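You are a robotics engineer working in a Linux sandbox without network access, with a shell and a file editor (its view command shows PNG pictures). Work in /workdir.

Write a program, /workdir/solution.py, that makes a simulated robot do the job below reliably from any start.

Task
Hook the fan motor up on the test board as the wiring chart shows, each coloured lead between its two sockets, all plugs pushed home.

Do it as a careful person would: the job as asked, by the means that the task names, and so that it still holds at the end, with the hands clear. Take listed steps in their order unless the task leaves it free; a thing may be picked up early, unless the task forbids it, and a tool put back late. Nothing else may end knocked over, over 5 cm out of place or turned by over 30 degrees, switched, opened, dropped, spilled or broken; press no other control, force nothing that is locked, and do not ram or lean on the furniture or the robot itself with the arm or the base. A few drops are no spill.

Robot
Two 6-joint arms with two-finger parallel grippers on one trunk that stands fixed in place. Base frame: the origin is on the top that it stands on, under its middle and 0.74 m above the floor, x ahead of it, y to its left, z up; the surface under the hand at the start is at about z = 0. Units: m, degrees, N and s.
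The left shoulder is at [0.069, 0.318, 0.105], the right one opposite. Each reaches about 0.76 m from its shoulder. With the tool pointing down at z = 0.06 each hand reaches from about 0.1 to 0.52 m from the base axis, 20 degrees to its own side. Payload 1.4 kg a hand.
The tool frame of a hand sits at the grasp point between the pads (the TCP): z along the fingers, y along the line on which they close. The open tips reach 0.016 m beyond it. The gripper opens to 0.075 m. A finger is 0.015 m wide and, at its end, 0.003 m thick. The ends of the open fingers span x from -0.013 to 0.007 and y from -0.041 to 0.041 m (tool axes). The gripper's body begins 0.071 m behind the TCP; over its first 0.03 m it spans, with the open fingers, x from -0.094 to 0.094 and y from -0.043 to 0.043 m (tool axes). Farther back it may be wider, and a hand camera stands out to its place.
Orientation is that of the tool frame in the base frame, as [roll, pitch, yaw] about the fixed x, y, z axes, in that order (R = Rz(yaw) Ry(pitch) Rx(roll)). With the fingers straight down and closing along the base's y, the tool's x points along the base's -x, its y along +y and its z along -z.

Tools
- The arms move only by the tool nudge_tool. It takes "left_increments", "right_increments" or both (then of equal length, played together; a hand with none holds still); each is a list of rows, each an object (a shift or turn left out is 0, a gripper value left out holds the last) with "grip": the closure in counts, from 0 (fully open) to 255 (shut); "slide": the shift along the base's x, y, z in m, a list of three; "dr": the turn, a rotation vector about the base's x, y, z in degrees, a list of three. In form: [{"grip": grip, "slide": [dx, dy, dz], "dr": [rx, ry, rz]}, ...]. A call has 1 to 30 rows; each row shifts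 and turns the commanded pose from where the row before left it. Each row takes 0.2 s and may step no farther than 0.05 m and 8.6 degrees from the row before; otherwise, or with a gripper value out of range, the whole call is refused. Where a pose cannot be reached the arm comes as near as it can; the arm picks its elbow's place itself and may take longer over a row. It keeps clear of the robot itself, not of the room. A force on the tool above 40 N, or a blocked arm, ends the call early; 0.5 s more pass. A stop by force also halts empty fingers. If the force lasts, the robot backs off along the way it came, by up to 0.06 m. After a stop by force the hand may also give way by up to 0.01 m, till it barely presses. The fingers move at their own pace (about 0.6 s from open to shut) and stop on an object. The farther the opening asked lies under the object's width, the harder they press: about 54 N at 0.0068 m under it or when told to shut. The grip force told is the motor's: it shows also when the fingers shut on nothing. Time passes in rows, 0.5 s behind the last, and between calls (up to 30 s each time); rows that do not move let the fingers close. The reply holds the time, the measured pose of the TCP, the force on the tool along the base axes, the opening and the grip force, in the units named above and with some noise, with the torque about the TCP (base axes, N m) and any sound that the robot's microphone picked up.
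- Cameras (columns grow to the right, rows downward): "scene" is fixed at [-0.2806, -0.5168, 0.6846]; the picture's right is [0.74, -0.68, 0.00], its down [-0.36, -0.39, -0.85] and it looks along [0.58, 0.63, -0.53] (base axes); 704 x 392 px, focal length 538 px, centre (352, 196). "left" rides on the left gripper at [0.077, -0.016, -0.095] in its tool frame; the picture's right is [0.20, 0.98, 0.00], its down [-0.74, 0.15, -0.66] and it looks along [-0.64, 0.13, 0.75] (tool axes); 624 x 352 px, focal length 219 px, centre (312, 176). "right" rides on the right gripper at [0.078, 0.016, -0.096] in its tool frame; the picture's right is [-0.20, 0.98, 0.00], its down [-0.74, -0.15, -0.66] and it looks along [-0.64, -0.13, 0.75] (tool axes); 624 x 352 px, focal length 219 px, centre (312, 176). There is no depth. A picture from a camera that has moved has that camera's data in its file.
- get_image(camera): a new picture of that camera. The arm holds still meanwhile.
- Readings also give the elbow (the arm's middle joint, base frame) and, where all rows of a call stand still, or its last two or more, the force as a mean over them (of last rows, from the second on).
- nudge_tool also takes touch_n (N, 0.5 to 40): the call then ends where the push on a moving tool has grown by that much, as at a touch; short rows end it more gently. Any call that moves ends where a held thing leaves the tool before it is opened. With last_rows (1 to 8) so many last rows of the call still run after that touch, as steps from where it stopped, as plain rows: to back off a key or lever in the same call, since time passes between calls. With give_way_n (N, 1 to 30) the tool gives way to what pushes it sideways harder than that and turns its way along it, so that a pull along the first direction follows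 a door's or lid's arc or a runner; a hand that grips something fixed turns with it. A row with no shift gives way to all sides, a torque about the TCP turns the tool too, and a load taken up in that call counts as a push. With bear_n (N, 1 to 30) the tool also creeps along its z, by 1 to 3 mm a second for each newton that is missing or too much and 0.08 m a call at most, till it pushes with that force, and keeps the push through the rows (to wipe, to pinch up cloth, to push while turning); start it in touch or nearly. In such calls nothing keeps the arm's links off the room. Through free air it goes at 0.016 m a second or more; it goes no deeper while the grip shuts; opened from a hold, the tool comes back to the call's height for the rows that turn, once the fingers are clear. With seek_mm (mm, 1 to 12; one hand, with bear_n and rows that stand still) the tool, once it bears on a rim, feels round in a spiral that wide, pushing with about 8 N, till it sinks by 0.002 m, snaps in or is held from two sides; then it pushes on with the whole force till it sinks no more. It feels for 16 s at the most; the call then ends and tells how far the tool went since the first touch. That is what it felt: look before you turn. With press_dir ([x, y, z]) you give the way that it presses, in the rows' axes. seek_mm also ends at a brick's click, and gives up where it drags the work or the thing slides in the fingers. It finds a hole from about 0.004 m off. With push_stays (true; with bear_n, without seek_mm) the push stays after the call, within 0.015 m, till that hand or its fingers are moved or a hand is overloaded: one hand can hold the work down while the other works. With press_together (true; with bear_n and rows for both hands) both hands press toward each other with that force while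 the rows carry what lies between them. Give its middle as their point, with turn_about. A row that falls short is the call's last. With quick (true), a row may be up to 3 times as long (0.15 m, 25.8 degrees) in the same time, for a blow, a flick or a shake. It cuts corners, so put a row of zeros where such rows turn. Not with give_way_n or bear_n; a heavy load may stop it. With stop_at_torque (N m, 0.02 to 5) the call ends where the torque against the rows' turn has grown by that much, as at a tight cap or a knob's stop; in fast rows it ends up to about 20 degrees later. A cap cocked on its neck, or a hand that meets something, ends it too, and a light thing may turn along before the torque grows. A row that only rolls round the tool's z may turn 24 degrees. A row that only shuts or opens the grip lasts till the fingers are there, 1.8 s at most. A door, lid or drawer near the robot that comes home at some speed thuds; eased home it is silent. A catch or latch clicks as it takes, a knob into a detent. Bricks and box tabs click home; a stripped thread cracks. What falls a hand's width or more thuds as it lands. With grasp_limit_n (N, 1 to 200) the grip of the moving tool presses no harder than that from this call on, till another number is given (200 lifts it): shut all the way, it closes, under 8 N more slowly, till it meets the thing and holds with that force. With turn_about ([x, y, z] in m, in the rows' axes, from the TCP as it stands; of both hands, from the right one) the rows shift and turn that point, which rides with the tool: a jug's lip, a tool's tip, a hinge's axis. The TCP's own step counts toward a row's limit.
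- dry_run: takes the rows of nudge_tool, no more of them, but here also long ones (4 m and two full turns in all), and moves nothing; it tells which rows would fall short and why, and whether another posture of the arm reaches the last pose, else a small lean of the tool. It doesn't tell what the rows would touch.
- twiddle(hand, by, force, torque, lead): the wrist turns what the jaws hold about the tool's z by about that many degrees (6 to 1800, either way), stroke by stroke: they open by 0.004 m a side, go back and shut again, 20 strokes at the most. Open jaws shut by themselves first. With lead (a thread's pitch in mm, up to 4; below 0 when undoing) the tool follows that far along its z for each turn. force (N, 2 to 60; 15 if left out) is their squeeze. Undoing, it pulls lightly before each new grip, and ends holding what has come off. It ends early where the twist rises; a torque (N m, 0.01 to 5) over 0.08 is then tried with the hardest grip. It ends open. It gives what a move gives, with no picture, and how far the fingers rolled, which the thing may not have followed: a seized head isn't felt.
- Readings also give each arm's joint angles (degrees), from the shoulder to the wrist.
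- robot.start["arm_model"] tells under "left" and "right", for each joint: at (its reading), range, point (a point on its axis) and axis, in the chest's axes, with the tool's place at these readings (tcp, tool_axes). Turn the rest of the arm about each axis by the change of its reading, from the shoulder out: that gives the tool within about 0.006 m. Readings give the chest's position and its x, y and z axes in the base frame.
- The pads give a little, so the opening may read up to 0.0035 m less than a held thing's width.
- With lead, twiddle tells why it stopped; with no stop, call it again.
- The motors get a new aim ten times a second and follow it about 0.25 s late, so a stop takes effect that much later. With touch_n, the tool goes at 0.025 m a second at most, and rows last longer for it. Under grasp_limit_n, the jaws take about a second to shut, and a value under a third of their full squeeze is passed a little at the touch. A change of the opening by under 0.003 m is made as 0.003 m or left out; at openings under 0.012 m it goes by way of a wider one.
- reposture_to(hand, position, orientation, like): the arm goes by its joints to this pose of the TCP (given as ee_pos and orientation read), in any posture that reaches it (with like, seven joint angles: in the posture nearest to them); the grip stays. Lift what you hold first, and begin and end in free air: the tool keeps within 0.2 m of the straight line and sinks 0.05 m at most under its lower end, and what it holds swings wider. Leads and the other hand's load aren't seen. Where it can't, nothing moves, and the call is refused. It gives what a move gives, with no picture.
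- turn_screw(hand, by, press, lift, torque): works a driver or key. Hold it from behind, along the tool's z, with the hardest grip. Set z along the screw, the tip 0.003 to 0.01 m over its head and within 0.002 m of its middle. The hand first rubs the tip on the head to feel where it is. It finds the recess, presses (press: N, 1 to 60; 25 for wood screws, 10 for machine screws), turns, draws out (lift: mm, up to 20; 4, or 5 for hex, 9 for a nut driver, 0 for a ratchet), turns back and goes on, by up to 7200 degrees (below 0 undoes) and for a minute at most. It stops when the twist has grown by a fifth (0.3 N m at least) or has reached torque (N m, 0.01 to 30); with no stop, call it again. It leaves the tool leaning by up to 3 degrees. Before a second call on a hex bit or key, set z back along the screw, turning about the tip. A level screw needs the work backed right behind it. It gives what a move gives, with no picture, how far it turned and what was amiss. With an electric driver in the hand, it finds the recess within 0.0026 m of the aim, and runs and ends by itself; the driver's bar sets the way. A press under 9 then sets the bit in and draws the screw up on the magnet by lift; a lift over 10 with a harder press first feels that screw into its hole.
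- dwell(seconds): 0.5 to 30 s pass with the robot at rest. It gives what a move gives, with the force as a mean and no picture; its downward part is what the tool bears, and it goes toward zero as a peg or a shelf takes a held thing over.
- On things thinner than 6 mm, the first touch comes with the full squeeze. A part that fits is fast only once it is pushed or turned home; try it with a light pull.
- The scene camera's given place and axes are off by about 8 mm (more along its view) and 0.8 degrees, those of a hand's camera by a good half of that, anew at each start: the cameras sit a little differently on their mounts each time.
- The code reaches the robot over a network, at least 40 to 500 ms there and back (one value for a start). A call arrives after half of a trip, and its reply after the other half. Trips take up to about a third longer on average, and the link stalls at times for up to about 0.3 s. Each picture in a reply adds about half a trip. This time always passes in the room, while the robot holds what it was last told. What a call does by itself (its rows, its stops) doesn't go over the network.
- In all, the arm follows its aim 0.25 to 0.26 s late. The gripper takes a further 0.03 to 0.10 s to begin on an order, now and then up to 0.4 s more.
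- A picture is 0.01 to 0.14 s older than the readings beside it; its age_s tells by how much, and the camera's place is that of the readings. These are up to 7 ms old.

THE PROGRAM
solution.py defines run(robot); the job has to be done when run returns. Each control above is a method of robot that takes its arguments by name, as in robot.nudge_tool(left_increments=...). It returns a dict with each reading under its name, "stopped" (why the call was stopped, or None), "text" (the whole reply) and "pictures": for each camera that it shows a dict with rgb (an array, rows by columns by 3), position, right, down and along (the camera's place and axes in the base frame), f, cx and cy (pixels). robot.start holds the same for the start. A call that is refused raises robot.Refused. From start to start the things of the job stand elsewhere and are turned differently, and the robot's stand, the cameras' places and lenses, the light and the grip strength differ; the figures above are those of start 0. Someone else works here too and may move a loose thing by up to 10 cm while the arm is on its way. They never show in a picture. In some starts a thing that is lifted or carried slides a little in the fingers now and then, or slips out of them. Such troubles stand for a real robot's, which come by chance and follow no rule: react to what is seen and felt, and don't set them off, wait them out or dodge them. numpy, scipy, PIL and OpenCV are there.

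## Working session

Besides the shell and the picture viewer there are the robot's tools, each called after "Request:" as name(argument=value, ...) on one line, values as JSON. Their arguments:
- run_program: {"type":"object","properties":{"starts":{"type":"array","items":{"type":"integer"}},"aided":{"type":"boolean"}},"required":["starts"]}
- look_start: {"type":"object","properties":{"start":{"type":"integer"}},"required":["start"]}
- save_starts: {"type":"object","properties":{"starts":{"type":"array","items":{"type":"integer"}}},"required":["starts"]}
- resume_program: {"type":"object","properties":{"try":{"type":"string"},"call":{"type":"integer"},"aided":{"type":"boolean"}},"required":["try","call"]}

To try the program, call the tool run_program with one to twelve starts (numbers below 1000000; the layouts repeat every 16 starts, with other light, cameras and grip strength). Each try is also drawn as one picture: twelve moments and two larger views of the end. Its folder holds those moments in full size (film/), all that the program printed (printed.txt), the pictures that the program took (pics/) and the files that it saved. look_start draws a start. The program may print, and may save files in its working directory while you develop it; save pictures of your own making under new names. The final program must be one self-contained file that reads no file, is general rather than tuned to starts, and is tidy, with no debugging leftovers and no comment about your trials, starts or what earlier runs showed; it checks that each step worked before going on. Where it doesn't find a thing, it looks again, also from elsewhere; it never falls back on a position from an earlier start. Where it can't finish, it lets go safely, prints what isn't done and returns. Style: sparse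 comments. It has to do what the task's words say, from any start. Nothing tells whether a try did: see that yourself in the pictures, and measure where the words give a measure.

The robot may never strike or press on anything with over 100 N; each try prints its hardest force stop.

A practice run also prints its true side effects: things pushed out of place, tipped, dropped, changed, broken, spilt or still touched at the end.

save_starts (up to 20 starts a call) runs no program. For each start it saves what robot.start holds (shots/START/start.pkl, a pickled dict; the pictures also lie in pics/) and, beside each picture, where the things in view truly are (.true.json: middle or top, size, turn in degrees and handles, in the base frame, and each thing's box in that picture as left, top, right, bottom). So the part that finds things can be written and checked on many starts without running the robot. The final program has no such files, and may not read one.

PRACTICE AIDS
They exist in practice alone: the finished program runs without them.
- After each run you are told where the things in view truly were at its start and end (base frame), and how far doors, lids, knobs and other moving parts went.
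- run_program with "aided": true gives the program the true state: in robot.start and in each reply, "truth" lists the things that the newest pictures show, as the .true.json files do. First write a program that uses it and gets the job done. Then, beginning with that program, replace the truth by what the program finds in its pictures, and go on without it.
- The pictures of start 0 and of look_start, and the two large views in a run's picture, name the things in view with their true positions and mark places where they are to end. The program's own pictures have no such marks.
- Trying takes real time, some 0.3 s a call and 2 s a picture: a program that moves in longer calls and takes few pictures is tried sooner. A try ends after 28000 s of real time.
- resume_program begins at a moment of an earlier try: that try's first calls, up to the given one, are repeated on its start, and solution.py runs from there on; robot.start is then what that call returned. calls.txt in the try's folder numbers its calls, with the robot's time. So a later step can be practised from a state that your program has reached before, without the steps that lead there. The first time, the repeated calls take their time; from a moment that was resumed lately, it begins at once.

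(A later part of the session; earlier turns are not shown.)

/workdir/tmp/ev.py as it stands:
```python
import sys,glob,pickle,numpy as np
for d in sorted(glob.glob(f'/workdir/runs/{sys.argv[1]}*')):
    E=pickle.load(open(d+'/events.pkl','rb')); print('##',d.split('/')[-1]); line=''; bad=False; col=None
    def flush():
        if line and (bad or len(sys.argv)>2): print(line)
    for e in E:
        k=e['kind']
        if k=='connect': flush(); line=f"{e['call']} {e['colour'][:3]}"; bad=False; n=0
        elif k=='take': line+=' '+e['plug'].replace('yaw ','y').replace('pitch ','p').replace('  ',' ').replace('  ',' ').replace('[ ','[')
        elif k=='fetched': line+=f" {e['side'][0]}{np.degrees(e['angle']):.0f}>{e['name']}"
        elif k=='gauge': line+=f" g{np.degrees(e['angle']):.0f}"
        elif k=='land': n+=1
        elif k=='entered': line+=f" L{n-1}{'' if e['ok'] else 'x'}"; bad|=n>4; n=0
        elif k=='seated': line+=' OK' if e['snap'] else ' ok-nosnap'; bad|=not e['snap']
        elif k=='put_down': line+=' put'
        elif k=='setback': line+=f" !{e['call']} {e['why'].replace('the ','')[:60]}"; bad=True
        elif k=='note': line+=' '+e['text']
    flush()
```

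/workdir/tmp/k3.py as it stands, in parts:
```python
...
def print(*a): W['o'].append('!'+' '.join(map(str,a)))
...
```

Request:
run_program(starts=[114,115,116,117,118,119,120,121,122,123,126,129], aided=true)

```text
start 114: the program ran to its end; ended at 1796 s after 758 calls; force stops 0; side effects: none; picture: runs/027_start114/film.png
truly, at the start (base frame, m): brown patch lead middle [0.363, 0.638, 0.003]; brown banana plug middle [0.324, 0.529, 0.007], turned -15.0 degrees; brown banana plug middle [0.361, 0.522, 0.007], turned 178.0 degrees; blue patch lead middle [0.148, -0.043, 0.003]; blue banana plug middle [0.166, 0.071, 0.007], turned 168.0 degrees; blue banana plug middle [0.202, 0.059, 0.007], turned -20.0 degrees; white patch lead middle [0.52, 0.595, 0.003]; white banana plug middle [0.489, 0.483, 0.007], turned -11.0 degrees; white banana plug middle [0.526, 0.479, 0.007], turned -178.0 degrees; yellow patch lead middle [0.492, -0.182, 0.003]; yellow banana plug middle [0.456, -0.072, 0.007], turned -171.0 degrees; yellow banana plug middle [0.494, -0.066, 0.007], turned 8.0 degrees; red patch lead middle [0.119, 0.499, 0.003]; red banana plug middle [0.157, 0.39, 0.007], turned 28.0 degrees; red banana plug middle [0.191, 0.409, 0.007], turned -150.0 degrees; black patch lead middle [0.434, 0.587, 0.003]
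truly, at the end (base frame, m): brown patch lead middle [0.364, 0.312, 0.099]; brown banana plug middle [0.297, 0.28, 0.057], turned 39.0 degrees; blue patch lead middle [0.392, 0.364, 0.062]; blue banana plug middle [0.415, 0.31, 0.057], turned -31.0 degrees; white patch lead middle [0.369, 0.209, 0.105]; white banana plug middle [0.415, 0.274, 0.057], turned 75.0 degrees; white banana plug middle [0.297, 0.244, 0.057], turned 145.0 degrees; yellow patch lead middle [0.342, 0.229, 0.081]; yellow banana plug middle [0.297, 0.208, 0.057], turned -72.0 degrees; yellow banana plug middle [0.415, 0.238, 0.057], turned -103.0 degrees; red patch lead middle [0.227, 0.167, 0.043]; red banana plug middle [0.147, 0.083, 0.007], turned 6.0 degrees; red banana plug middle [0.297, 0.172, 0.057], turned -40.0 degrees; black patch lead middle [0.386, 0.1, 0.085]; black banana plug middle [0.297, 0.108, 0.057], turned -126.0 degrees; black banana plug middle [0.415, 0.166, 0.057], turned 14.0 degrees
seated 13 setbacks 16 cpu 104

start 115: the program ran to its end; ended at 1776 s after 742 calls; force stops 22, the hardest at 60 N; side effects: hook black b is still touched; hook white lead is still touched; picture: runs/027_start115/film.png
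truly, at the start (base frame, m): brown patch lead middle [0.347, 0.178, 0.003]; brown banana plug middle [0.324, 0.065, 0.007], turned -7.0 degrees; brown banana plug middle [0.362, 0.064, 0.007], turned -174.0 degrees; blue patch lead middle [0.189, -0.56, 0.003]; blue banana plug middle [0.182, -0.445, 0.007], turned -179.0 degrees; blue banana plug middle [0.22, -0.449, 0.007], turned -8.0 degrees; white patch lead middle [0.517, 0.215, 0.004]; white banana plug middle [0.531, 0.1, 0.006], turned -172.0 degrees; white banana plug middle [0.564, 0.111, 0.007], turned -164.0 degrees; yellow patch lead middle [0.439, -0.578, 0.003]; yellow banana plug middle [0.432, -0.463, 0.007], turned 175.0 degrees; yellow banana plug middle [0.47, -0.467, 0.007], turned -7.0 degrees; red patch lead middle [0.239, 0.14, 0.003]; red banana plug middle [0.178, 0.042, 0.007], turned -23.0 degrees; red banana plug middle [0.213, 0.027, 0.007], turned 159.0 degrees; black patch lead middle [0.463, 0.204, 0.004]
truly, at the end (base frame, m): brown patch lead middle [0.254, -0.112, 0.085]; brown banana plug middle [0.297, -0.12, 0.057], turned -39.0 degrees; brown banana plug middle [0.297, -0.056, 0.057], turned -105.0 degrees; blue patch lead middle [0.342, -0.031, 0.065]; blue banana plug middle [0.415, -0.09, 0.057], turned -42.0 degrees; blue banana plug middle [0.297, -0.02, 0.06], turned -122.0 degrees; white patch lead middle [0.334, -0.273, 0.131]; white banana plug middle [0.281, -0.35, 0.085], turned 17.0 degrees; white banana plug middle [0.415, -0.127, 0.058], turned -162.0 degrees; yellow patch lead middle [0.285, -0.096, 0.064]; yellow banana plug middle [0.297, -0.192, 0.057], turned -92.0 degrees; yellow banana plug middle [0.332, -0.087, 0.018], turned -77.0 degrees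; red patch lead middle [0.394, -0.225, 0.086]; red banana plug middle [0.297, -0.228, 0.057], turned 67.0 degrees; black patch lead middle [0.402, -0.24, 0.102]; black banana plug middle [0.476, -0.091, 0.021], turned 180.0 degrees
CRASH le "solution.py", line 400, in run
    raise Setback(f"the {self.side} arm stopped: {trouble}")
<run_path>.Setback: the right arm stopped: stopped in row 5 (right hand): the force on the tool passed its limit at 51 N (the readings are from after the stop); the commanded pose is now the measured one

seated 9 setbacks 33 cpu 143

start 116: the program ran to its end; ended at 2632 s after 950 calls; force stops 2, the hardest at 47 N; side effects: none; picture: runs/027_start116/film.png
truly, at the start (base frame, m): brown patch lead middle [0.347, 0.301, 0.003]; brown banana plug middle [0.32, 0.189, 0.007], turned -9.0 degrees; brown banana plug middle [0.358, 0.186, 0.007], turned -177.0 degrees; blue patch lead middle [0.29, -0.457, 0.003]; white patch lead middle [0.558, 0.3, 0.003]; white banana plug middle [0.55, 0.184, 0.007], turned 1.0 degrees; white banana plug middle [0.588, 0.188, 0.007], turned -167.0 degrees; yellow patch lead middle [0.509, -0.432, 0.003]; yellow banana plug middle [0.458, -0.328, 0.007], turned -163.0 degrees; yellow banana plug middle [0.495, -0.317, 0.007], turned 15.0 degrees; red patch lead middle [0.229, 0.257, 0.003]; red banana plug middle [0.168, 0.159, 0.007], turned -23.0 degrees; red banana plug middle [0.203, 0.145, 0.007], turned 158.0 degrees; black patch lead middle [0.447, 0.326, 0.003]; black banana plug middle [0.398, 0.221, 0.007], turned -20.0 degrees; black banana plug middle [0.435, 0.211, 0.007], turned 172.0 degrees
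truly, at the end (base frame, m): brown patch lead middle [0.367, 0.034, 0.058]; brown banana plug middle [0.348, 0.073, 0.032], turned 64.0 degrees; brown banana plug middle [0.297, 0.044, 0.057], turned 149.0 degrees; blue patch lead middle [0.36, 0.07, 0.061]; blue banana plug middle [0.415, 0.01, 0.057], turned 4.0 degrees; blue banana plug middle [0.297, 0.08, 0.057], turned -126.0 degrees; white patch lead middle [0.359, -0.049, 0.064]; white banana plug middle [0.297, -0.056, 0.057], turned -100.0 degrees; white banana plug middle [0.415, -0.026, 0.057], turned -67.0 degrees; yellow patch lead middle [0.359, -0.106, 0.065]; yellow banana plug middle [0.297, -0.092, 0.057], turned -55.0 degrees; yellow banana plug middle [0.415, -0.062, 0.057], turned 96.0 degrees; red patch lead middle [0.335, -0.06, 0.075]; red banana plug middle [0.297, -0.128, 0.057], turned -67.0 degrees; red banana plug middle [0.415, -0.098, 0.057], turned 91.0 degrees; black patch lead middle [0.299, -0.282, 0.029]
seated 12 setbacks 21 cpu 140

start 117: the program ran to its end; ended at 1950 s after 889 calls; force stops 3, the hardest at 53 N; side effects: none; picture: runs/027_start117/film.png
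truly, at the start (base frame, m): brown patch lead middle [0.279, 0.615, 0.003]; brown banana plug middle [0.273, 0.499, 0.007], turned 2.0 degrees; brown banana plug middle [0.311, 0.503, 0.007], turned -166.0 degrees; blue patch lead middle [0.096, -0.079, 0.003]; blue banana plug middle [0.094, 0.037, 0.007], turned 178.0 degrees; blue banana plug middle [0.131, 0.031, 0.007], turned -10.0 degrees; white patch lead middle [0.432, 0.589, 0.003]; white banana plug middle [0.415, 0.475, 0.007], turned -4.0 degrees; white banana plug middle [0.453, 0.476, 0.007], turned -171.0 degrees; yellow patch lead middle [0.358, -0.135, 0.005]; yellow banana plug middle [0.359, -0.021, 0.006], turned 174.0 degrees; yellow banana plug middle [0.395, -0.025, 0.006], turned 171.0 degrees; red patch lead middle [0.168, 0.59, 0.003]; red banana plug middle [0.184, 0.475, 0.007], turned 17.0 degrees; red banana plug middle [0.22, 0.487, 0.007], turned -162.0 degrees; black patch lead middle [0.363, 0.595, 0.003]
truly, at the end (base frame, m): brown patch lead middle [0.275, 0.328, 0.064]; brown banana plug middle [0.247, 0.28, 0.057], turned 37.0 degrees; brown banana plug middle [0.247, 0.344, 0.057], turned -106.0 degrees; blue patch lead middle [0.332, 0.383, 0.06]; blue banana plug middle [0.365, 0.31, 0.057], turned -35.0 degrees; blue banana plug middle [0.247, 0.38, 0.057], turned -106.0 degrees; white patch lead middle [0.336, 0.213, 0.097]; white banana plug middle [0.247, 0.244, 0.057], turned -61.0 degrees; white banana plug middle [0.365, 0.274, 0.057], turned -50.0 degrees; yellow patch lead middle [0.122, 0.139, 0.018]; yellow banana plug middle [0.144, 0.144, 0.007], turned 38.0 degrees; yellow banana plug middle [0.179, 0.033, 0.006], turned -122.0 degrees; red patch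 lead middle [0.207, 0.28, 0.044]; red banana plug middle [0.247, 0.172, 0.057], turned 40.0 degrees; red banana plug middle [0.138, 0.351, 0.008], turned 161.0 degrees; black patch lead middle [0.273, 0.161, 0.08]
seated 11 setbacks 20 cpu 105

start 118: the program ran to its end; ended at 1464 s after 642 calls; force stops 0; side effects: none; picture: runs/027_start118/film.png
truly, at the start (base frame, m): brown patch lead middle [0.33, 0.188, 0.003]; brown banana plug middle [0.313, 0.074, 0.007], turned -4.0 degrees; brown banana plug middle [0.351, 0.074, 0.007], turned -172.0 degrees; blue patch lead middle [0.12, -0.532, 0.003]; blue banana plug middle [0.191, -0.441, 0.007], turned -30.0 degrees; white patch lead middle [0.492, 0.231, 0.003]; white banana plug middle [0.477, 0.116, 0.007], turned -3.0 degrees; white banana plug middle [0.515, 0.117, 0.007], turned -170.0 degrees; yellow patch lead middle [0.413, -0.59, 0.003]; yellow banana plug middle [0.434, -0.476, 0.007], turned 160.0 degrees; yellow banana plug middle [0.47, -0.489, 0.007], turned -21.0 degrees; red patch lead middle [0.165, 0.184, 0.003]; red banana plug middle [0.157, 0.069, 0.007], turned 5.0 degrees; red banana plug middle [0.195, 0.073, 0.007], turned -174.0 degrees; black patch lead middle [0.431, 0.182, 0.003]; black banana plug middle [0.388, 0.075, 0.007], turned -17.0 degrees
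truly, at the end (base frame, m): brown patch lead middle [0.334, -0.113, 0.064]; brown banana plug middle [0.297, -0.056, 0.057], turned -85.0 degrees; brown banana plug middle [0.297, -0.12, 0.057], turned 88.0 degrees; blue patch lead middle [0.369, -0.047, 0.065]; blue banana plug middle [0.415, -0.09, 0.057], turned -58.0 degrees; blue banana plug middle [0.297, -0.02, 0.057], turned -45.0 degrees; white patch lead middle [0.363, -0.101, 0.067]; white banana plug middle [0.297, -0.156, 0.057], turned 70.0 degrees; white banana plug middle [0.415, -0.126, 0.057], turned 171.0 degrees; yellow patch lead middle [0.346, -0.115, 0.095]; yellow banana plug middle [0.297, -0.192, 0.057], turned 138.0 degrees; yellow banana plug middle [0.415, -0.162, 0.057], turned 180.0 degrees; red patch lead middle [0.338, -0.152, 0.099]; red banana plug middle [0.297, -0.228, 0.057], turned 69.0 degrees; red banana plug middle [0.415, -0.198, 0.057], turned -138.0 degrees; black patch lead middle [0.363, -0.226, 0.069]
seated 14 setbacks 5 cpu 81

start 119: the program ran to its end; ended at 2119 s after 927 calls; force stops 0; side effects: none; picture: runs/027_start119/film.png
truly, at the start (base frame, m): brown patch lead middle [0.346, 0.323, 0.003]; brown banana plug middle [0.322, 0.209, 0.007], turned -47.0 degrees; brown banana plug middle [0.36, 0.208, 0.007], turned -4.0 degrees; blue patch lead middle [0.267, -0.507, 0.003]; white patch lead middle [0.489, 0.306, 0.003]; white banana plug middle [0.491, 0.189, 0.007], turned -174.0 degrees; white banana plug middle [0.521, 0.197, 0.007], turned 6.0 degrees; yellow patch lead middle [0.465, -0.439, 0.003]; yellow banana plug middle [0.455, -0.323, 0.007], turned 175.0 degrees; yellow banana plug middle [0.493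, -0.327, 0.007], turned -7.0 degrees; red patch lead middle [0.212, 0.244, 0.003]; red banana plug middle [0.137, 0.155, 0.007], turned -31.0 degrees; red banana plug middle [0.17, 0.136, 0.007], turned 150.0 degrees; black patch lead middle [0.389, 0.296, 0.006]; black banana plug middle [0.398, 0.183, 0.007], turned 11.0 degrees; black banana plug middle [0.429, 0.192, 0.007], turned 26.0 degrees
truly, at the end (base frame, m): brown patch lead middle [0.305, 0.025, 0.124]; brown banana plug middle [0.297, -0.02, 0.057], turned 6.0 degrees; brown banana plug middle [0.297, 0.044, 0.057], turned -134.0 degrees; blue patch lead middle [0.196, 0.053, 0.028]; blue banana plug middle [0.105, -0.023, 0.007], turned -137.0 degrees; blue banana plug middle [0.297, 0.08, 0.057], turned -29.0 degrees; white patch lead middle [0.363, -0.072, 0.079]; white banana plug middle [0.297, -0.056, 0.057], turned -82.0 degrees; white banana plug middle [0.415, -0.026, 0.057], turned 122.0 degrees; yellow patch lead middle [0.36, -0.1, 0.067]; yellow banana plug middle [0.297, -0.092, 0.057], turned -109.0 degrees; yellow banana plug middle [0.415, -0.062, 0.057], turned -94.0 degrees; red patch lead middle [0.212, -0.122, 0.041]; red banana plug middle [0.297, -0.128, 0.06], turned -135.0 degrees; red banana plug middle [0.163, -0.098, 0.007], turned -135.0 degrees; black patch lead middle [0.376, -0.186, 0.064]
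seated 12 setbacks 19 cpu 123

start 120: the program ran to its end; ended at 2056 s after 829 calls; force stops 0; side effects: none; picture: runs/027_start120/film.png
truly, at the start (base frame, m): brown patch lead middle [0.34, 0.397, 0.003]; brown banana plug middle [0.315, 0.284, 0.007], turned -8.0 degrees; brown banana plug middle [0.352, 0.282, 0.007], turned -176.0 degrees; blue patch lead middle [0.184, -0.321, 0.003]; blue banana plug middle [0.174, -0.206, 0.007], turned -178.0 degrees; blue banana plug middle [0.212, -0.209, 0.007], turned -6.0 degrees; white patch lead middle [0.502, 0.38, 0.003]; white banana plug middle [0.495, 0.265, 0.007], turned 1.0 degrees; white banana plug middle [0.533, 0.268, 0.007], turned -166.0 degrees; yellow patch lead middle [0.467, -0.339, 0.003]; yellow banana plug middle [0.509, -0.231, 0.007], turned 153.0 degrees; yellow banana plug middle [0.542, -0.25, 0.007], turned -32.0 degrees; red patch lead middle [0.192, 0.284, 0.003]; red banana plug middle [0.151, 0.176, 0.007], turned -12.0 degrees; red banana plug middle [0.188, 0.168, 0.007], turned 170.0 degrees; black patch lead middle [0.428, 0.429, 0.003]
truly, at the end (base frame, m): brown patch lead middle [0.352, 0.082, 0.075]; brown banana plug middle [0.297, 0.144, 0.057], turned -147.0 degrees; brown banana plug middle [0.297, 0.08, 0.057], turned -126.0 degrees; blue patch lead middle [0.358, 0.118, 0.083]; blue banana plug middle [0.297, 0.18, 0.057], turned 1.0 degrees; blue banana plug middle [0.415, 0.11, 0.057], turned 156.0 degrees; white patch lead middle [0.343, 0.048, 0.075]; white banana plug middle [0.297, 0.044, 0.057], turned -135.0 degrees; white banana plug middle [0.415, 0.074, 0.057], turned 67.0 degrees; yellow patch lead middle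 [0.355, 0.033, 0.062]; yellow banana plug middle [0.297, 0.008, 0.057], turned -91.0 degrees; yellow banana plug middle [0.415, 0.038, 0.057], turned -113.0 degrees; red patch lead middle [0.331, -0.008, 0.072]; red banana plug middle [0.415, 0.002, 0.057], turned -145.0 degrees; red banana plug middle [0.297, -0.028, 0.057], turned -124.0 degrees; black patch lead middle [0.357, -0.035, 0.076]
seated 14 setbacks 11 cpu 101

start 121: the program ran to its end; ended at 1791 s after 713 calls; force stops 1, the hardest at 52 N; side effects: none; picture: runs/027_start121/film.png
truly, at the start (base frame, m): brown patch lead middle [0.307, 0.609, 0.003]; brown banana plug middle [0.267, 0.501, 0.007], turned 173.0 degrees; brown banana plug middle [0.304, 0.493, 0.007], turned 173.0 degrees; blue patch lead middle [0.06, -0.09, 0.003]; blue banana plug middle [0.104, 0.016, 0.007], turned 154.0 degrees; blue banana plug middle [0.137, -0.004, 0.007], turned -34.0 degrees; white patch lead middle [0.432, 0.612, 0.003]; white banana plug middle [0.433, 0.497, 0.007], turned 5.0 degrees; white banana plug middle [0.47, 0.503, 0.007], turned -162.0 degrees; yellow patch lead middle [0.446, -0.178, 0.003]; yellow banana plug middle [0.421, -0.065, 0.007], turned -176.0 degrees; yellow banana plug middle [0.459, -0.063, 0.007], turned 2.0 degrees; red patch lead middle [0.186, 0.62, 0.003]; red banana plug middle [0.153, 0.509, 0.007], turned -8.0 degrees; red banana plug middle [0.19, 0.505, 0.007], turned 173.0 degrees; black patch lead middle [0.369, 0.616, 0.003]
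truly, at the end (base frame, m): brown patch lead middle [0.281, 0.325, 0.074]; brown banana plug middle [0.247, 0.28, 0.057], turned 56.0 degrees; brown banana plug middle [0.247, 0.344, 0.057], turned 8.0 degrees; blue patch lead middle [0.317, 0.334, 0.077]; blue banana plug middle [0.365, 0.31, 0.057], turned 117.0 degrees; blue banana plug middle [0.247, 0.38, 0.057], turned -106.0 degrees; white patch lead middle [0.335, 0.281, 0.081]; white banana plug middle [0.247, 0.244, 0.057], turned -59.0 degrees; white banana plug middle [0.365, 0.274, 0.057], turned 56.0 degrees; yellow patch lead middle [0.179, 0.195, 0.039]; yellow banana plug middle [0.247, 0.208, 0.057], turned 74.0 degrees; yellow banana plug middle [0.105, 0.086, 0.007], turned -133.0 degrees; red patch lead middle [0.311, 0.141, 0.068]; red banana plug middle [0.365, 0.202, 0.057], turned 142.0 degrees; red banana plug middle [0.247, 0.172, 0.057], turned -169.0 degrees; black patch lead middle [0.324, 0.108, 0.063]
seated 13 setbacks 13 cpu 95

start 122: the program ran to its end; ended at 1490 s after 658 calls; force stops 0; side effects: none; picture: runs/027_start122/film.png
truly, at the start (base frame, m): brown patch lead middle [0.33, 0.421, 0.003]; brown banana plug middle [0.322, 0.305, 0.007], turned 1.0 degrees; brown banana plug middle [0.36, 0.309, 0.007], turned -167.0 degrees; blue patch lead middle [0.19, -0.288, 0.003]; blue banana plug middle [0.156, -0.177, 0.007], turned -166.0 degrees; blue banana plug middle [0.193, -0.172, 0.007], turned 6.0 degrees; white patch lead middle [0.55, 0.424, 0.003]; white banana plug middle [0.49, 0.325, 0.007], turned -26.0 degrees; white banana plug middle [0.526, 0.311, 0.007], turned 166.0 degrees; yellow patch lead middle [0.463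, -0.335, 0.003]; yellow banana plug middle [0.409, -0.232, 0.007], turned -161.0 degrees; yellow banana plug middle [0.445, -0.22, 0.007], turned 17.0 degrees; red patch lead middle [0.182, 0.359, 0.003]; red banana plug middle [0.172, 0.244, 0.007], turned 4.0 degrees; red banana plug middle [0.21, 0.247, 0.007], turned -174.0 degrees; black patch lead middle [0.403, 0.439, 0.003]
truly, at the end (base frame, m): brown patch lead middle [0.323, 0.054, 0.106]; brown banana plug middle [0.297, 0.08, 0.057], turned -122.0 degrees; brown banana plug middle [0.297, 0.144, 0.057], turned -6.0 degrees; blue patch lead middle [0.395, 0.17, 0.069]; blue banana plug middle [0.297, 0.18, 0.057], turned -20.0 degrees; blue banana plug middle [0.415, 0.11, 0.057], turned 172.0 degrees; white patch lead middle [0.384, 0.016, 0.103]; white banana plug middle [0.297, 0.044, 0.057], turned -94.0 degrees; white banana plug middle [0.415, 0.074, 0.057], turned 16.0 degrees; yellow patch lead middle [0.394, 0.012, 0.079]; yellow banana plug middle [0.297, 0.008, 0.057], turned -108.0 degrees; yellow banana plug middle [0.415, 0.038, 0.057], turned 66.0 degrees; red patch lead middle [0.387, -0.012, 0.087]; red banana plug middle [0.415, 0.002, 0.057], turned 161.0 degrees; red banana plug middle [0.297, -0.028, 0.057], turned -103.0 degrees; black patch lead middle [0.405, -0.066, 0.083]
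seated 14 setbacks 5 cpu 77

start 123: the program ran to its end; ended at 2141 s after 905 calls; force stops 0; side effects: none; picture: runs/027_start123/film.png
truly, at the start (base frame, m): brown patch lead middle [0.346, 0.41, 0.003]; brown banana plug middle [0.327, 0.296, 0.007], turned -7.0 degrees; brown banana plug middle [0.365, 0.296, 0.007], turned 3.0 degrees; blue patch lead middle [0.243, -0.305, 0.003]; blue banana plug middle [0.17, -0.215, 0.007], turned -148.0 degrees; blue banana plug middle [0.203, -0.197, 0.007], turned 28.0 degrees; white patch lead middle [0.466, 0.396, 0.003]; white banana plug middle [0.481, 0.282, 0.007], turned 12.0 degrees; white banana plug middle [0.517, 0.293, 0.007], turned -155.0 degrees; yellow patch lead middle [0.538, -0.378, 0.003]; yellow banana plug middle [0.493, -0.272, 0.007], turned -166.0 degrees; yellow banana plug middle [0.53, -0.263, 0.007], turned 12.0 degrees; red patch lead middle [0.193, 0.296, 0.003]; red banana plug middle [0.144, 0.192, 0.007], turned -16.0 degrees; red banana plug middle [0.18, 0.181, 0.007], turned 165.0 degrees; black patch lead middle [0.4, 0.381, 0.003]
truly, at the end (base frame, m): brown patch lead middle [0.295, 0.055, 0.09]; brown banana plug middle [0.297, 0.08, 0.057], turned -128.0 degrees; brown banana plug middle [0.297, 0.144, 0.057], turned 39.0 degrees; blue patch lead middle [0.377, 0.16, 0.087]; blue banana plug middle [0.415, 0.11, 0.057], turned 66.0 degrees; blue banana plug middle [0.297, 0.18, 0.057], turned 69.0 degrees; white patch lead middle [0.317, 0.039, 0.081]; white banana plug middle [0.297, 0.044, 0.057], turned -127.0 degrees; white banana plug middle [0.415, 0.074, 0.057], turned 40.0 degrees; yellow patch lead middle [0.355, 0.033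, 0.059]; yellow banana plug middle [0.297, 0.008, 0.057], turned -46.0 degrees; yellow banana plug middle [0.415, 0.038, 0.057], turned 61.0 degrees; red patch lead middle [0.356, -0.065, 0.087]; red banana plug middle [0.415, 0.002, 0.057], turned -113.0 degrees; black patch lead middle [0.314, -0.087, 0.065]; purple patch lead middle [0.374, -0.131, 0.065]
seated 13 setbacks 12 cpu 113

start 126: the program ran to its end; ended at 2102 s after 922 calls; force stops 0; side effects: none; picture: runs/027_start126/film.png
truly, at the start (base frame, m): brown patch lead middle [0.317, 0.341, 0.003]; brown banana plug middle [0.354, 0.231, 0.007], turned -163.0 degrees; blue patch lead middle [0.217, -0.473, 0.003]; blue banana plug middle [0.201, -0.359, 0.007], turned -175.0 degrees; blue banana plug middle [0.239, -0.36, 0.007], turned -3.0 degrees; white patch lead middle [0.52, 0.313, 0.003]; white banana plug middle [0.511, 0.197, 0.007], turned 0.0 degrees; white banana plug middle [0.549, 0.2, 0.007], turned -168.0 degrees; yellow patch lead middle [0.494, -0.455, 0.003]; yellow banana plug middle [0.483, -0.34, 0.007], turned 176.0 degrees; yellow banana plug middle [0.521, -0.343, 0.007], turned -5.0 degrees; red patch lead middle [0.204, 0.326, 0.003]; red banana plug middle [0.236, 0.214, 0.007], turned 25.0 degrees; red banana plug middle [0.27, 0.231, 0.007], turned -154.0 degrees; black patch lead middle [0.387, 0.331, 0.003]; black banana plug middle [0.398, 0.215, 0.007], turned 10.0 degrees
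truly, at the end (base frame, m): brown patch lead middle [0.253, 0.023, 0.051]; brown banana plug middle [0.297, 0.044, 0.057], turned -130.0 degrees; brown banana plug middle [0.297, -0.02, 0.057], turned 142.0 degrees; blue patch lead middle [0.354, 0.041, 0.068]; blue banana plug middle [0.415, 0.01, 0.057], turned 4.0 degrees; blue banana plug middle [0.297, 0.08, 0.057], turned -68.0 degrees; white patch lead middle [0.335, -0.057, 0.071]; white banana plug middle [0.415, -0.026, 0.057], turned -96.0 degrees; white banana plug middle [0.297, -0.056, 0.057], turned 79.0 degrees; yellow patch lead middle [0.368, -0.095, 0.073]; yellow banana plug middle [0.297, -0.092, 0.057], turned -42.0 degrees; yellow banana plug middle [0.415, -0.062, 0.057], turned 140.0 degrees; red patch lead middle [0.339, -0.07, 0.081]; red banana plug middle [0.297, -0.128, 0.057], turned -99.0 degrees; red banana plug middle [0.415, -0.098, 0.057], turned -57.0 degrees; black patch lead middle [0.345, -0.134, 0.083]
seated 14 setbacks 10 cpu 115

start 129: the program ran to its end; ended at 2281 s after 960 calls; force stops 1, the hardest at 40 N; side effects: hook white lead is still touched; picture: runs/027_start129/film.png
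truly, at the start (base frame, m): brown patch lead middle [0.301, 0.533, 0.003]; brown banana plug middle [0.27, 0.421, 0.007], turned -11.0 degrees; brown banana plug middle [0.307, 0.417, 0.007], turned -179.0 degrees; blue patch lead middle [0.227, -0.202, 0.003]; blue banana plug middle [0.193, -0.092, 0.007], turned -166.0 degrees; blue banana plug middle [0.23, -0.087, 0.007], turned 6.0 degrees; white patch lead middle [0.502, 0.548, 0.003]; white banana plug middle [0.477, 0.435, 0.007], turned -8.0 degrees; white banana plug middle [0.515, 0.433, 0.007], turned -175.0 degrees; yellow patch lead middle [0.469, -0.184, 0.003]; yellow banana plug middle [0.383, -0.107, 0.007], turned -140.0 degrees; yellow banana plug middle [0.413, -0.083, 0.007], turned 38.0 degrees; red patch lead middle [0.151, 0.521, 0.003]; red banana plug middle [0.187, 0.411, 0.007], turned 27.0 degrees; red banana plug middle [0.22, 0.428, 0.007], turned -151.0 degrees; black patch lead middle [0.4, 0.535, 0.003]
truly, at the end (base frame, m): brown patch lead middle [0.273, 0.236, 0.061]; brown banana plug middle [0.247, 0.294, 0.057], turned 157.0 degrees; brown banana plug middle [0.247, 0.23, 0.057], turned -78.0 degrees; blue patch lead middle [0.309, 0.278, 0.083]; blue banana plug middle [0.247, 0.33, 0.057], turned -119.0 degrees; blue banana plug middle [0.365, 0.26, 0.057], turned -132.0 degrees; white patch lead middle [0.158, 0.174, 0.031]; white banana plug middle [0.247, 0.194, 0.057], turned -101.0 degrees; white banana plug middle [0.181, 0.158, 0.011], turned -120.0 degrees; yellow patch lead middle [0.339, 0.152, 0.073]; yellow banana plug middle [0.365, 0.188, 0.057], turned 173.0 degrees; yellow banana plug middle [0.247, 0.158, 0.057], turned 69.0 degrees; red patch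 lead middle [0.307, 0.084, 0.067]; red banana plug middle [0.247, 0.122, 0.057], turned -65.0 degrees; red banana plug middle [0.365, 0.152, 0.057], turned -111.0 degrees; black patch lead middle [0.311, 0.056, 0.08]
seated 13 setbacks 23 cpu 132
```

```bash
cd /workdir
python3 - <<'EOF'
import pickle,glob,collections,re
C=collections.Counter()
for d in sorted(glob.glob('/workdir/runs/027*')):
    for e in pickle.load(open(d+'/events.pkl','rb')):
        if e['kind']=='setback': C[e['where'],re.sub(r'\b(blue|brown|white|yellow|red|black|purple|left|right)\b|socket \w+|\d+','',e['why'])[:70]]+=1
for k,v in C.most_common(): print(v,k)
EOF
python3 tmp/ev.py 027_start114; python3 tmp/ev.py 027_start117;  python3 tmp/ev.py 027_start119
```

```text
26 ('fetch', 'no loose  plug in sight')
23 ('pivot', 'the plug did not come upright in the fingers')
22 ('take', 'the fingers did not shut on a plug')
21 ('put_down', 'the  arm stopped: stopped in row  ( hand): the force on the tool passe')
18 ('pivot', 'the  arm stopped: stopped in row  ( hand): the held thing  the tool; t')
14 ('face', ' is out of reach')
14 ('fetch', 'no way to take the  plug')
14 ('take', 'the  arm stopped: out of reach')
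11 ('fetch', 'the  plug is not where it was')
7 ('fetch', 'the  arm stopped: out of reach')
4 ('take', 'the  arm stopped: stopped in row  ( hand): the force on the tool passe')
2 ('connect', 'the  plug did not get into ')
2 ('pivot', 'the  arm stopped: out of reach')
2 ('seat', 'the  arm stopped: stopped in row  ( hand): the force on the tool passe')
2 ('put_down', 'the  arm stopped: out of reach')
1 ('reseat', 'the  plug did not get into ')
1 ('pivot', 'the plug slipped off the pads')
1 ('approach', 'the plug has shifted in the fingers')
1 ('approach', 'the  arm stopped: out of reach')
1 ('take', 'the  arm stopped: stopped in row  ( hand): the held thing  the tool; t')
1 ('put_down', 'the  arm stopped: stopped in row  ( hand): the held thing  the tool; t')
## 027_start114
36 pur [51 -302 7] y79 p-1 s0.94 r-51>B g5 lay[  89 -310] !49 socket B is out of reach put
146 bla !155 black plug is not where it was
155 bla !162 black plug is not where it was
224 red [-156 -199 7] y-109 p-1 s0.95 l-45>HI g40 !240 plug did not come upright in fingers put
245 red !249 no way to take red plug FREE h-120/172 pull lay[-193 -137] h-82/-156 L1 OK
272 red [-124 -139 7] y-67 p-1 s0.91 !284 left arm stopped: out of reach
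284 red [-124 -139 7] y-68 p-1 s0.92 !291 left arm stopped: out of reach
291 red [-124 -139 7] y-68 p-0 s0.92 !297 left arm stopped: out of reach FREE h-98/-145 pull lay[-193 -137] h-82/-156 L1 OK
319 red [-173 -154 7] y-95 p-1 s0.95 !328 left arm stopped: out of reach
328 red [-172 -154 7] y-95 p-1 s0.95 !337 left arm stopped: out of reach
397 yel [84 -269 7] y-80 p0 s0.87 l-63>MID g55 !412 plug did not come upright in fingers put
417 yel [-109 117 7] y96 p1 s0.78 !431 fingers did not shut on a plug
431 yel !435 no way to take yellow plug FREE h82/148 pull lay[-155 -128] h-75/-144 L1 OK
498 whi [193 265 7] y-95 p1 s0.88 l69>1 !507 left arm stopped: stopped in row 11 (left hand): held thing 
539 whi [-65 231 7] y160 p0 s0.79 !549 fingers did not shut on a plug
629 blu [-96 -220 6] y-150 p-0 s0.91 l75>N g30 lay[-139  312] h82/132 L13x !673 blue plug did not get into socket N put
## 027_start117
96 bla !96 no way to take black plug
96 bla !132 no loose black plug in sight
184 bla [-76 -53 6] y104 p0 s0.78 l69>RUN !197 left arm stopped: stopped in row 11 (left hand): held thing 
256 red [-93 -88 7] y110 p0 s0.92 l69>HI !271 left arm stopped: stopped in row 11 (left hand): held thing 
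274 red [67 133 29] y156 p-2 s0.85 !289 fingers did not shut on a plug
289 red [65 125 28] y162 p-2 s0.84 !304 fingers did not shut on a plug FREE h15/70 pull lay[-147  -86] h-105/-168 L1 OK
327 red [-96 -183 7] y80 p0 s0.91 l75>HI !343 left arm stopped: stopped in row 11 (left hand): held thing 
346 red !358 no loose red plug in sight FREE h38/83 pull lay[ -70 -273] h-53/-108 L1 OK
380 red [30 -213 7] y-169 p-0 s0.93 l75>HI g-25 !396 plug did not come upright in fingers put
401 red !403 no way to take red plug
403 yel [69 -222 13] y52 p2 s0.86 l63>2 !411 left arm stopped: out of reach put
415 yel [42 -256 7] y30 p-0 s0.87 l57>2 g27 lay[-155  -88] h-90/-156 L1 ok-nosnap pull h-82/-156 SWEEP L2 OK
458 yel !470 no loose yellow plug in sight FREE h-90/-156 pull lay[-155  -88] h-90/-156 L1 ok-nosnap pull h-68/-156 SWEEP L3 ok-nosnap pull h-120/-156 SWEEP L3 ok-nosnap pull h-105/-156 SWEEP L2 !538 left arm stopped: stopped in row 10 (left hand): force on to
541 yel [-66 -148 7] y-94 p-1 s0.93 !550 left arm stopped: stopped in row 1 (left hand): force on too
550 yel [-60 -154 7] y-89 p-1 s0.92 l-51>MID !563 left arm stopped: stopped in row 11 (left hand): held thing 
566 yel [-82 -145 7] y-53 p-1 s0.81 !573 left arm stopped: out of reach FREE h-75/-123 pull lay[-137 -118] h-75/-144 L1 ok-nosnap pull h-112/-144 SWEEP L2 ok-nosnap pull h-75/-144 SWEEP L2 ok-nosnap pull h-98/-144 SWEEP L2 ok-nosnap pull !644 yellow plug did not get into socket 2 put
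648 yel !656 yellow plug is not where it was
764 blu [-136 -200 6] y99 p0 s0.88 !772 fingers did not shut on a plug
772 blu [-162 -195 6] y88 p-0 s0.95 !787 right arm stopped: stopped in row 2 (right hand): force on t
818 blu [-23 448 6] y98 p-1 s0.91 l-51>COM g1 h-75/149 L3 ok-nosnap pull h-45/149 SWEEP L4 OK
## 027_start119
65 blu [119 398 7] y58 p-1 s0.92 l-51>COM g3 !80 socket COM is out of reach put
101 blu [-93 -38 6] y-71 p0 s0.85 r63>COM !114 right arm stopped: stopped in row 11 (right hand): held thin
117 blu !128 no loose blue plug in sight FREE h38/-35 pull lay[-166  119] h112/-168 L1 OK
151 blu [-111 250 6] y-126 p-0 s0.88 l-51>COM !169 plug slipped off pads
172 blu [-94 161 6] y-23 p-1 s0.85 l-51>COM g3 !187 socket COM is out of reach put
192 blu !198 no way to take blue plug
286 whi [-144 -126 6] y-146 p0 s0.83 !299 fingers did not shut on a plug
354 yel [-87 34 7] y126 p-1 s0.84 r-63>MID g47 !375 plug did not come upright in fingers put
380 yel !389 yellow plug is not where it was
389 yel !400 no loose yellow plug in sight FREE h-60/-99 pull lay[-166  -53] h-98/-168 L1 OK
451 red !454 red plug is not where it was
454 red !463 red plug is not where it was
478 red [-110 7 6] y-90 p-0 s0.92 r63>3 !490 right arm stopped: stopped in row 11 (right hand): held thin
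493 red [77 -157 20] y-135 p-3 s0.86 r75>3 g23 lay[-166  -18] h98/168 L4 ok-nosnap pull h120/168 SWEEP L3 ok-nosnap pull h98/168 !548 plug has shifted in fingers put
552 red [-101 -24 6] y41 p-0 s0.90 !558 right arm stopped: out of reach
558 red [-114 -79 6] y-83 p0 s0.93 r57>3 g27 lay[-186  -14] h98/168 L1 OK FREE h128/168 pull lay[-170  -53] h105/180 L1 ok-nosnap pull h120/180 SWEEP L2 OK
626 red [-124 7 7] y103 p-2 s0.92 r-51>HI g13 h-7/-166 !644 right arm stopped: out of reach put
661 bla [-106 -69 6] y-106 p0 s0.62 r75>A !673 right arm stopped: stopped in row 11 (right hand): held thin
706 bla [77 -298 6] y-67 p1 s0.86 !724 fingers did not shut on a plug
724 bla [73 -296 6] y-67 p0 s0.85 !735 fingers did not shut on a plug FREE h7/-67 pull lay[ -23 -327] h-53/-96 L2 OK
820 pur [-28 -354 7] y-69 p-1 s0.93 r-51>AUX g6 h68/-154 L4 ok-nosnap pull h-15/-154 SWEEP L4 ok-nosnap pull h98/-154 SWEEP L3 ok-nosnap pull h-45/-154 SWEEP L2 OK
```

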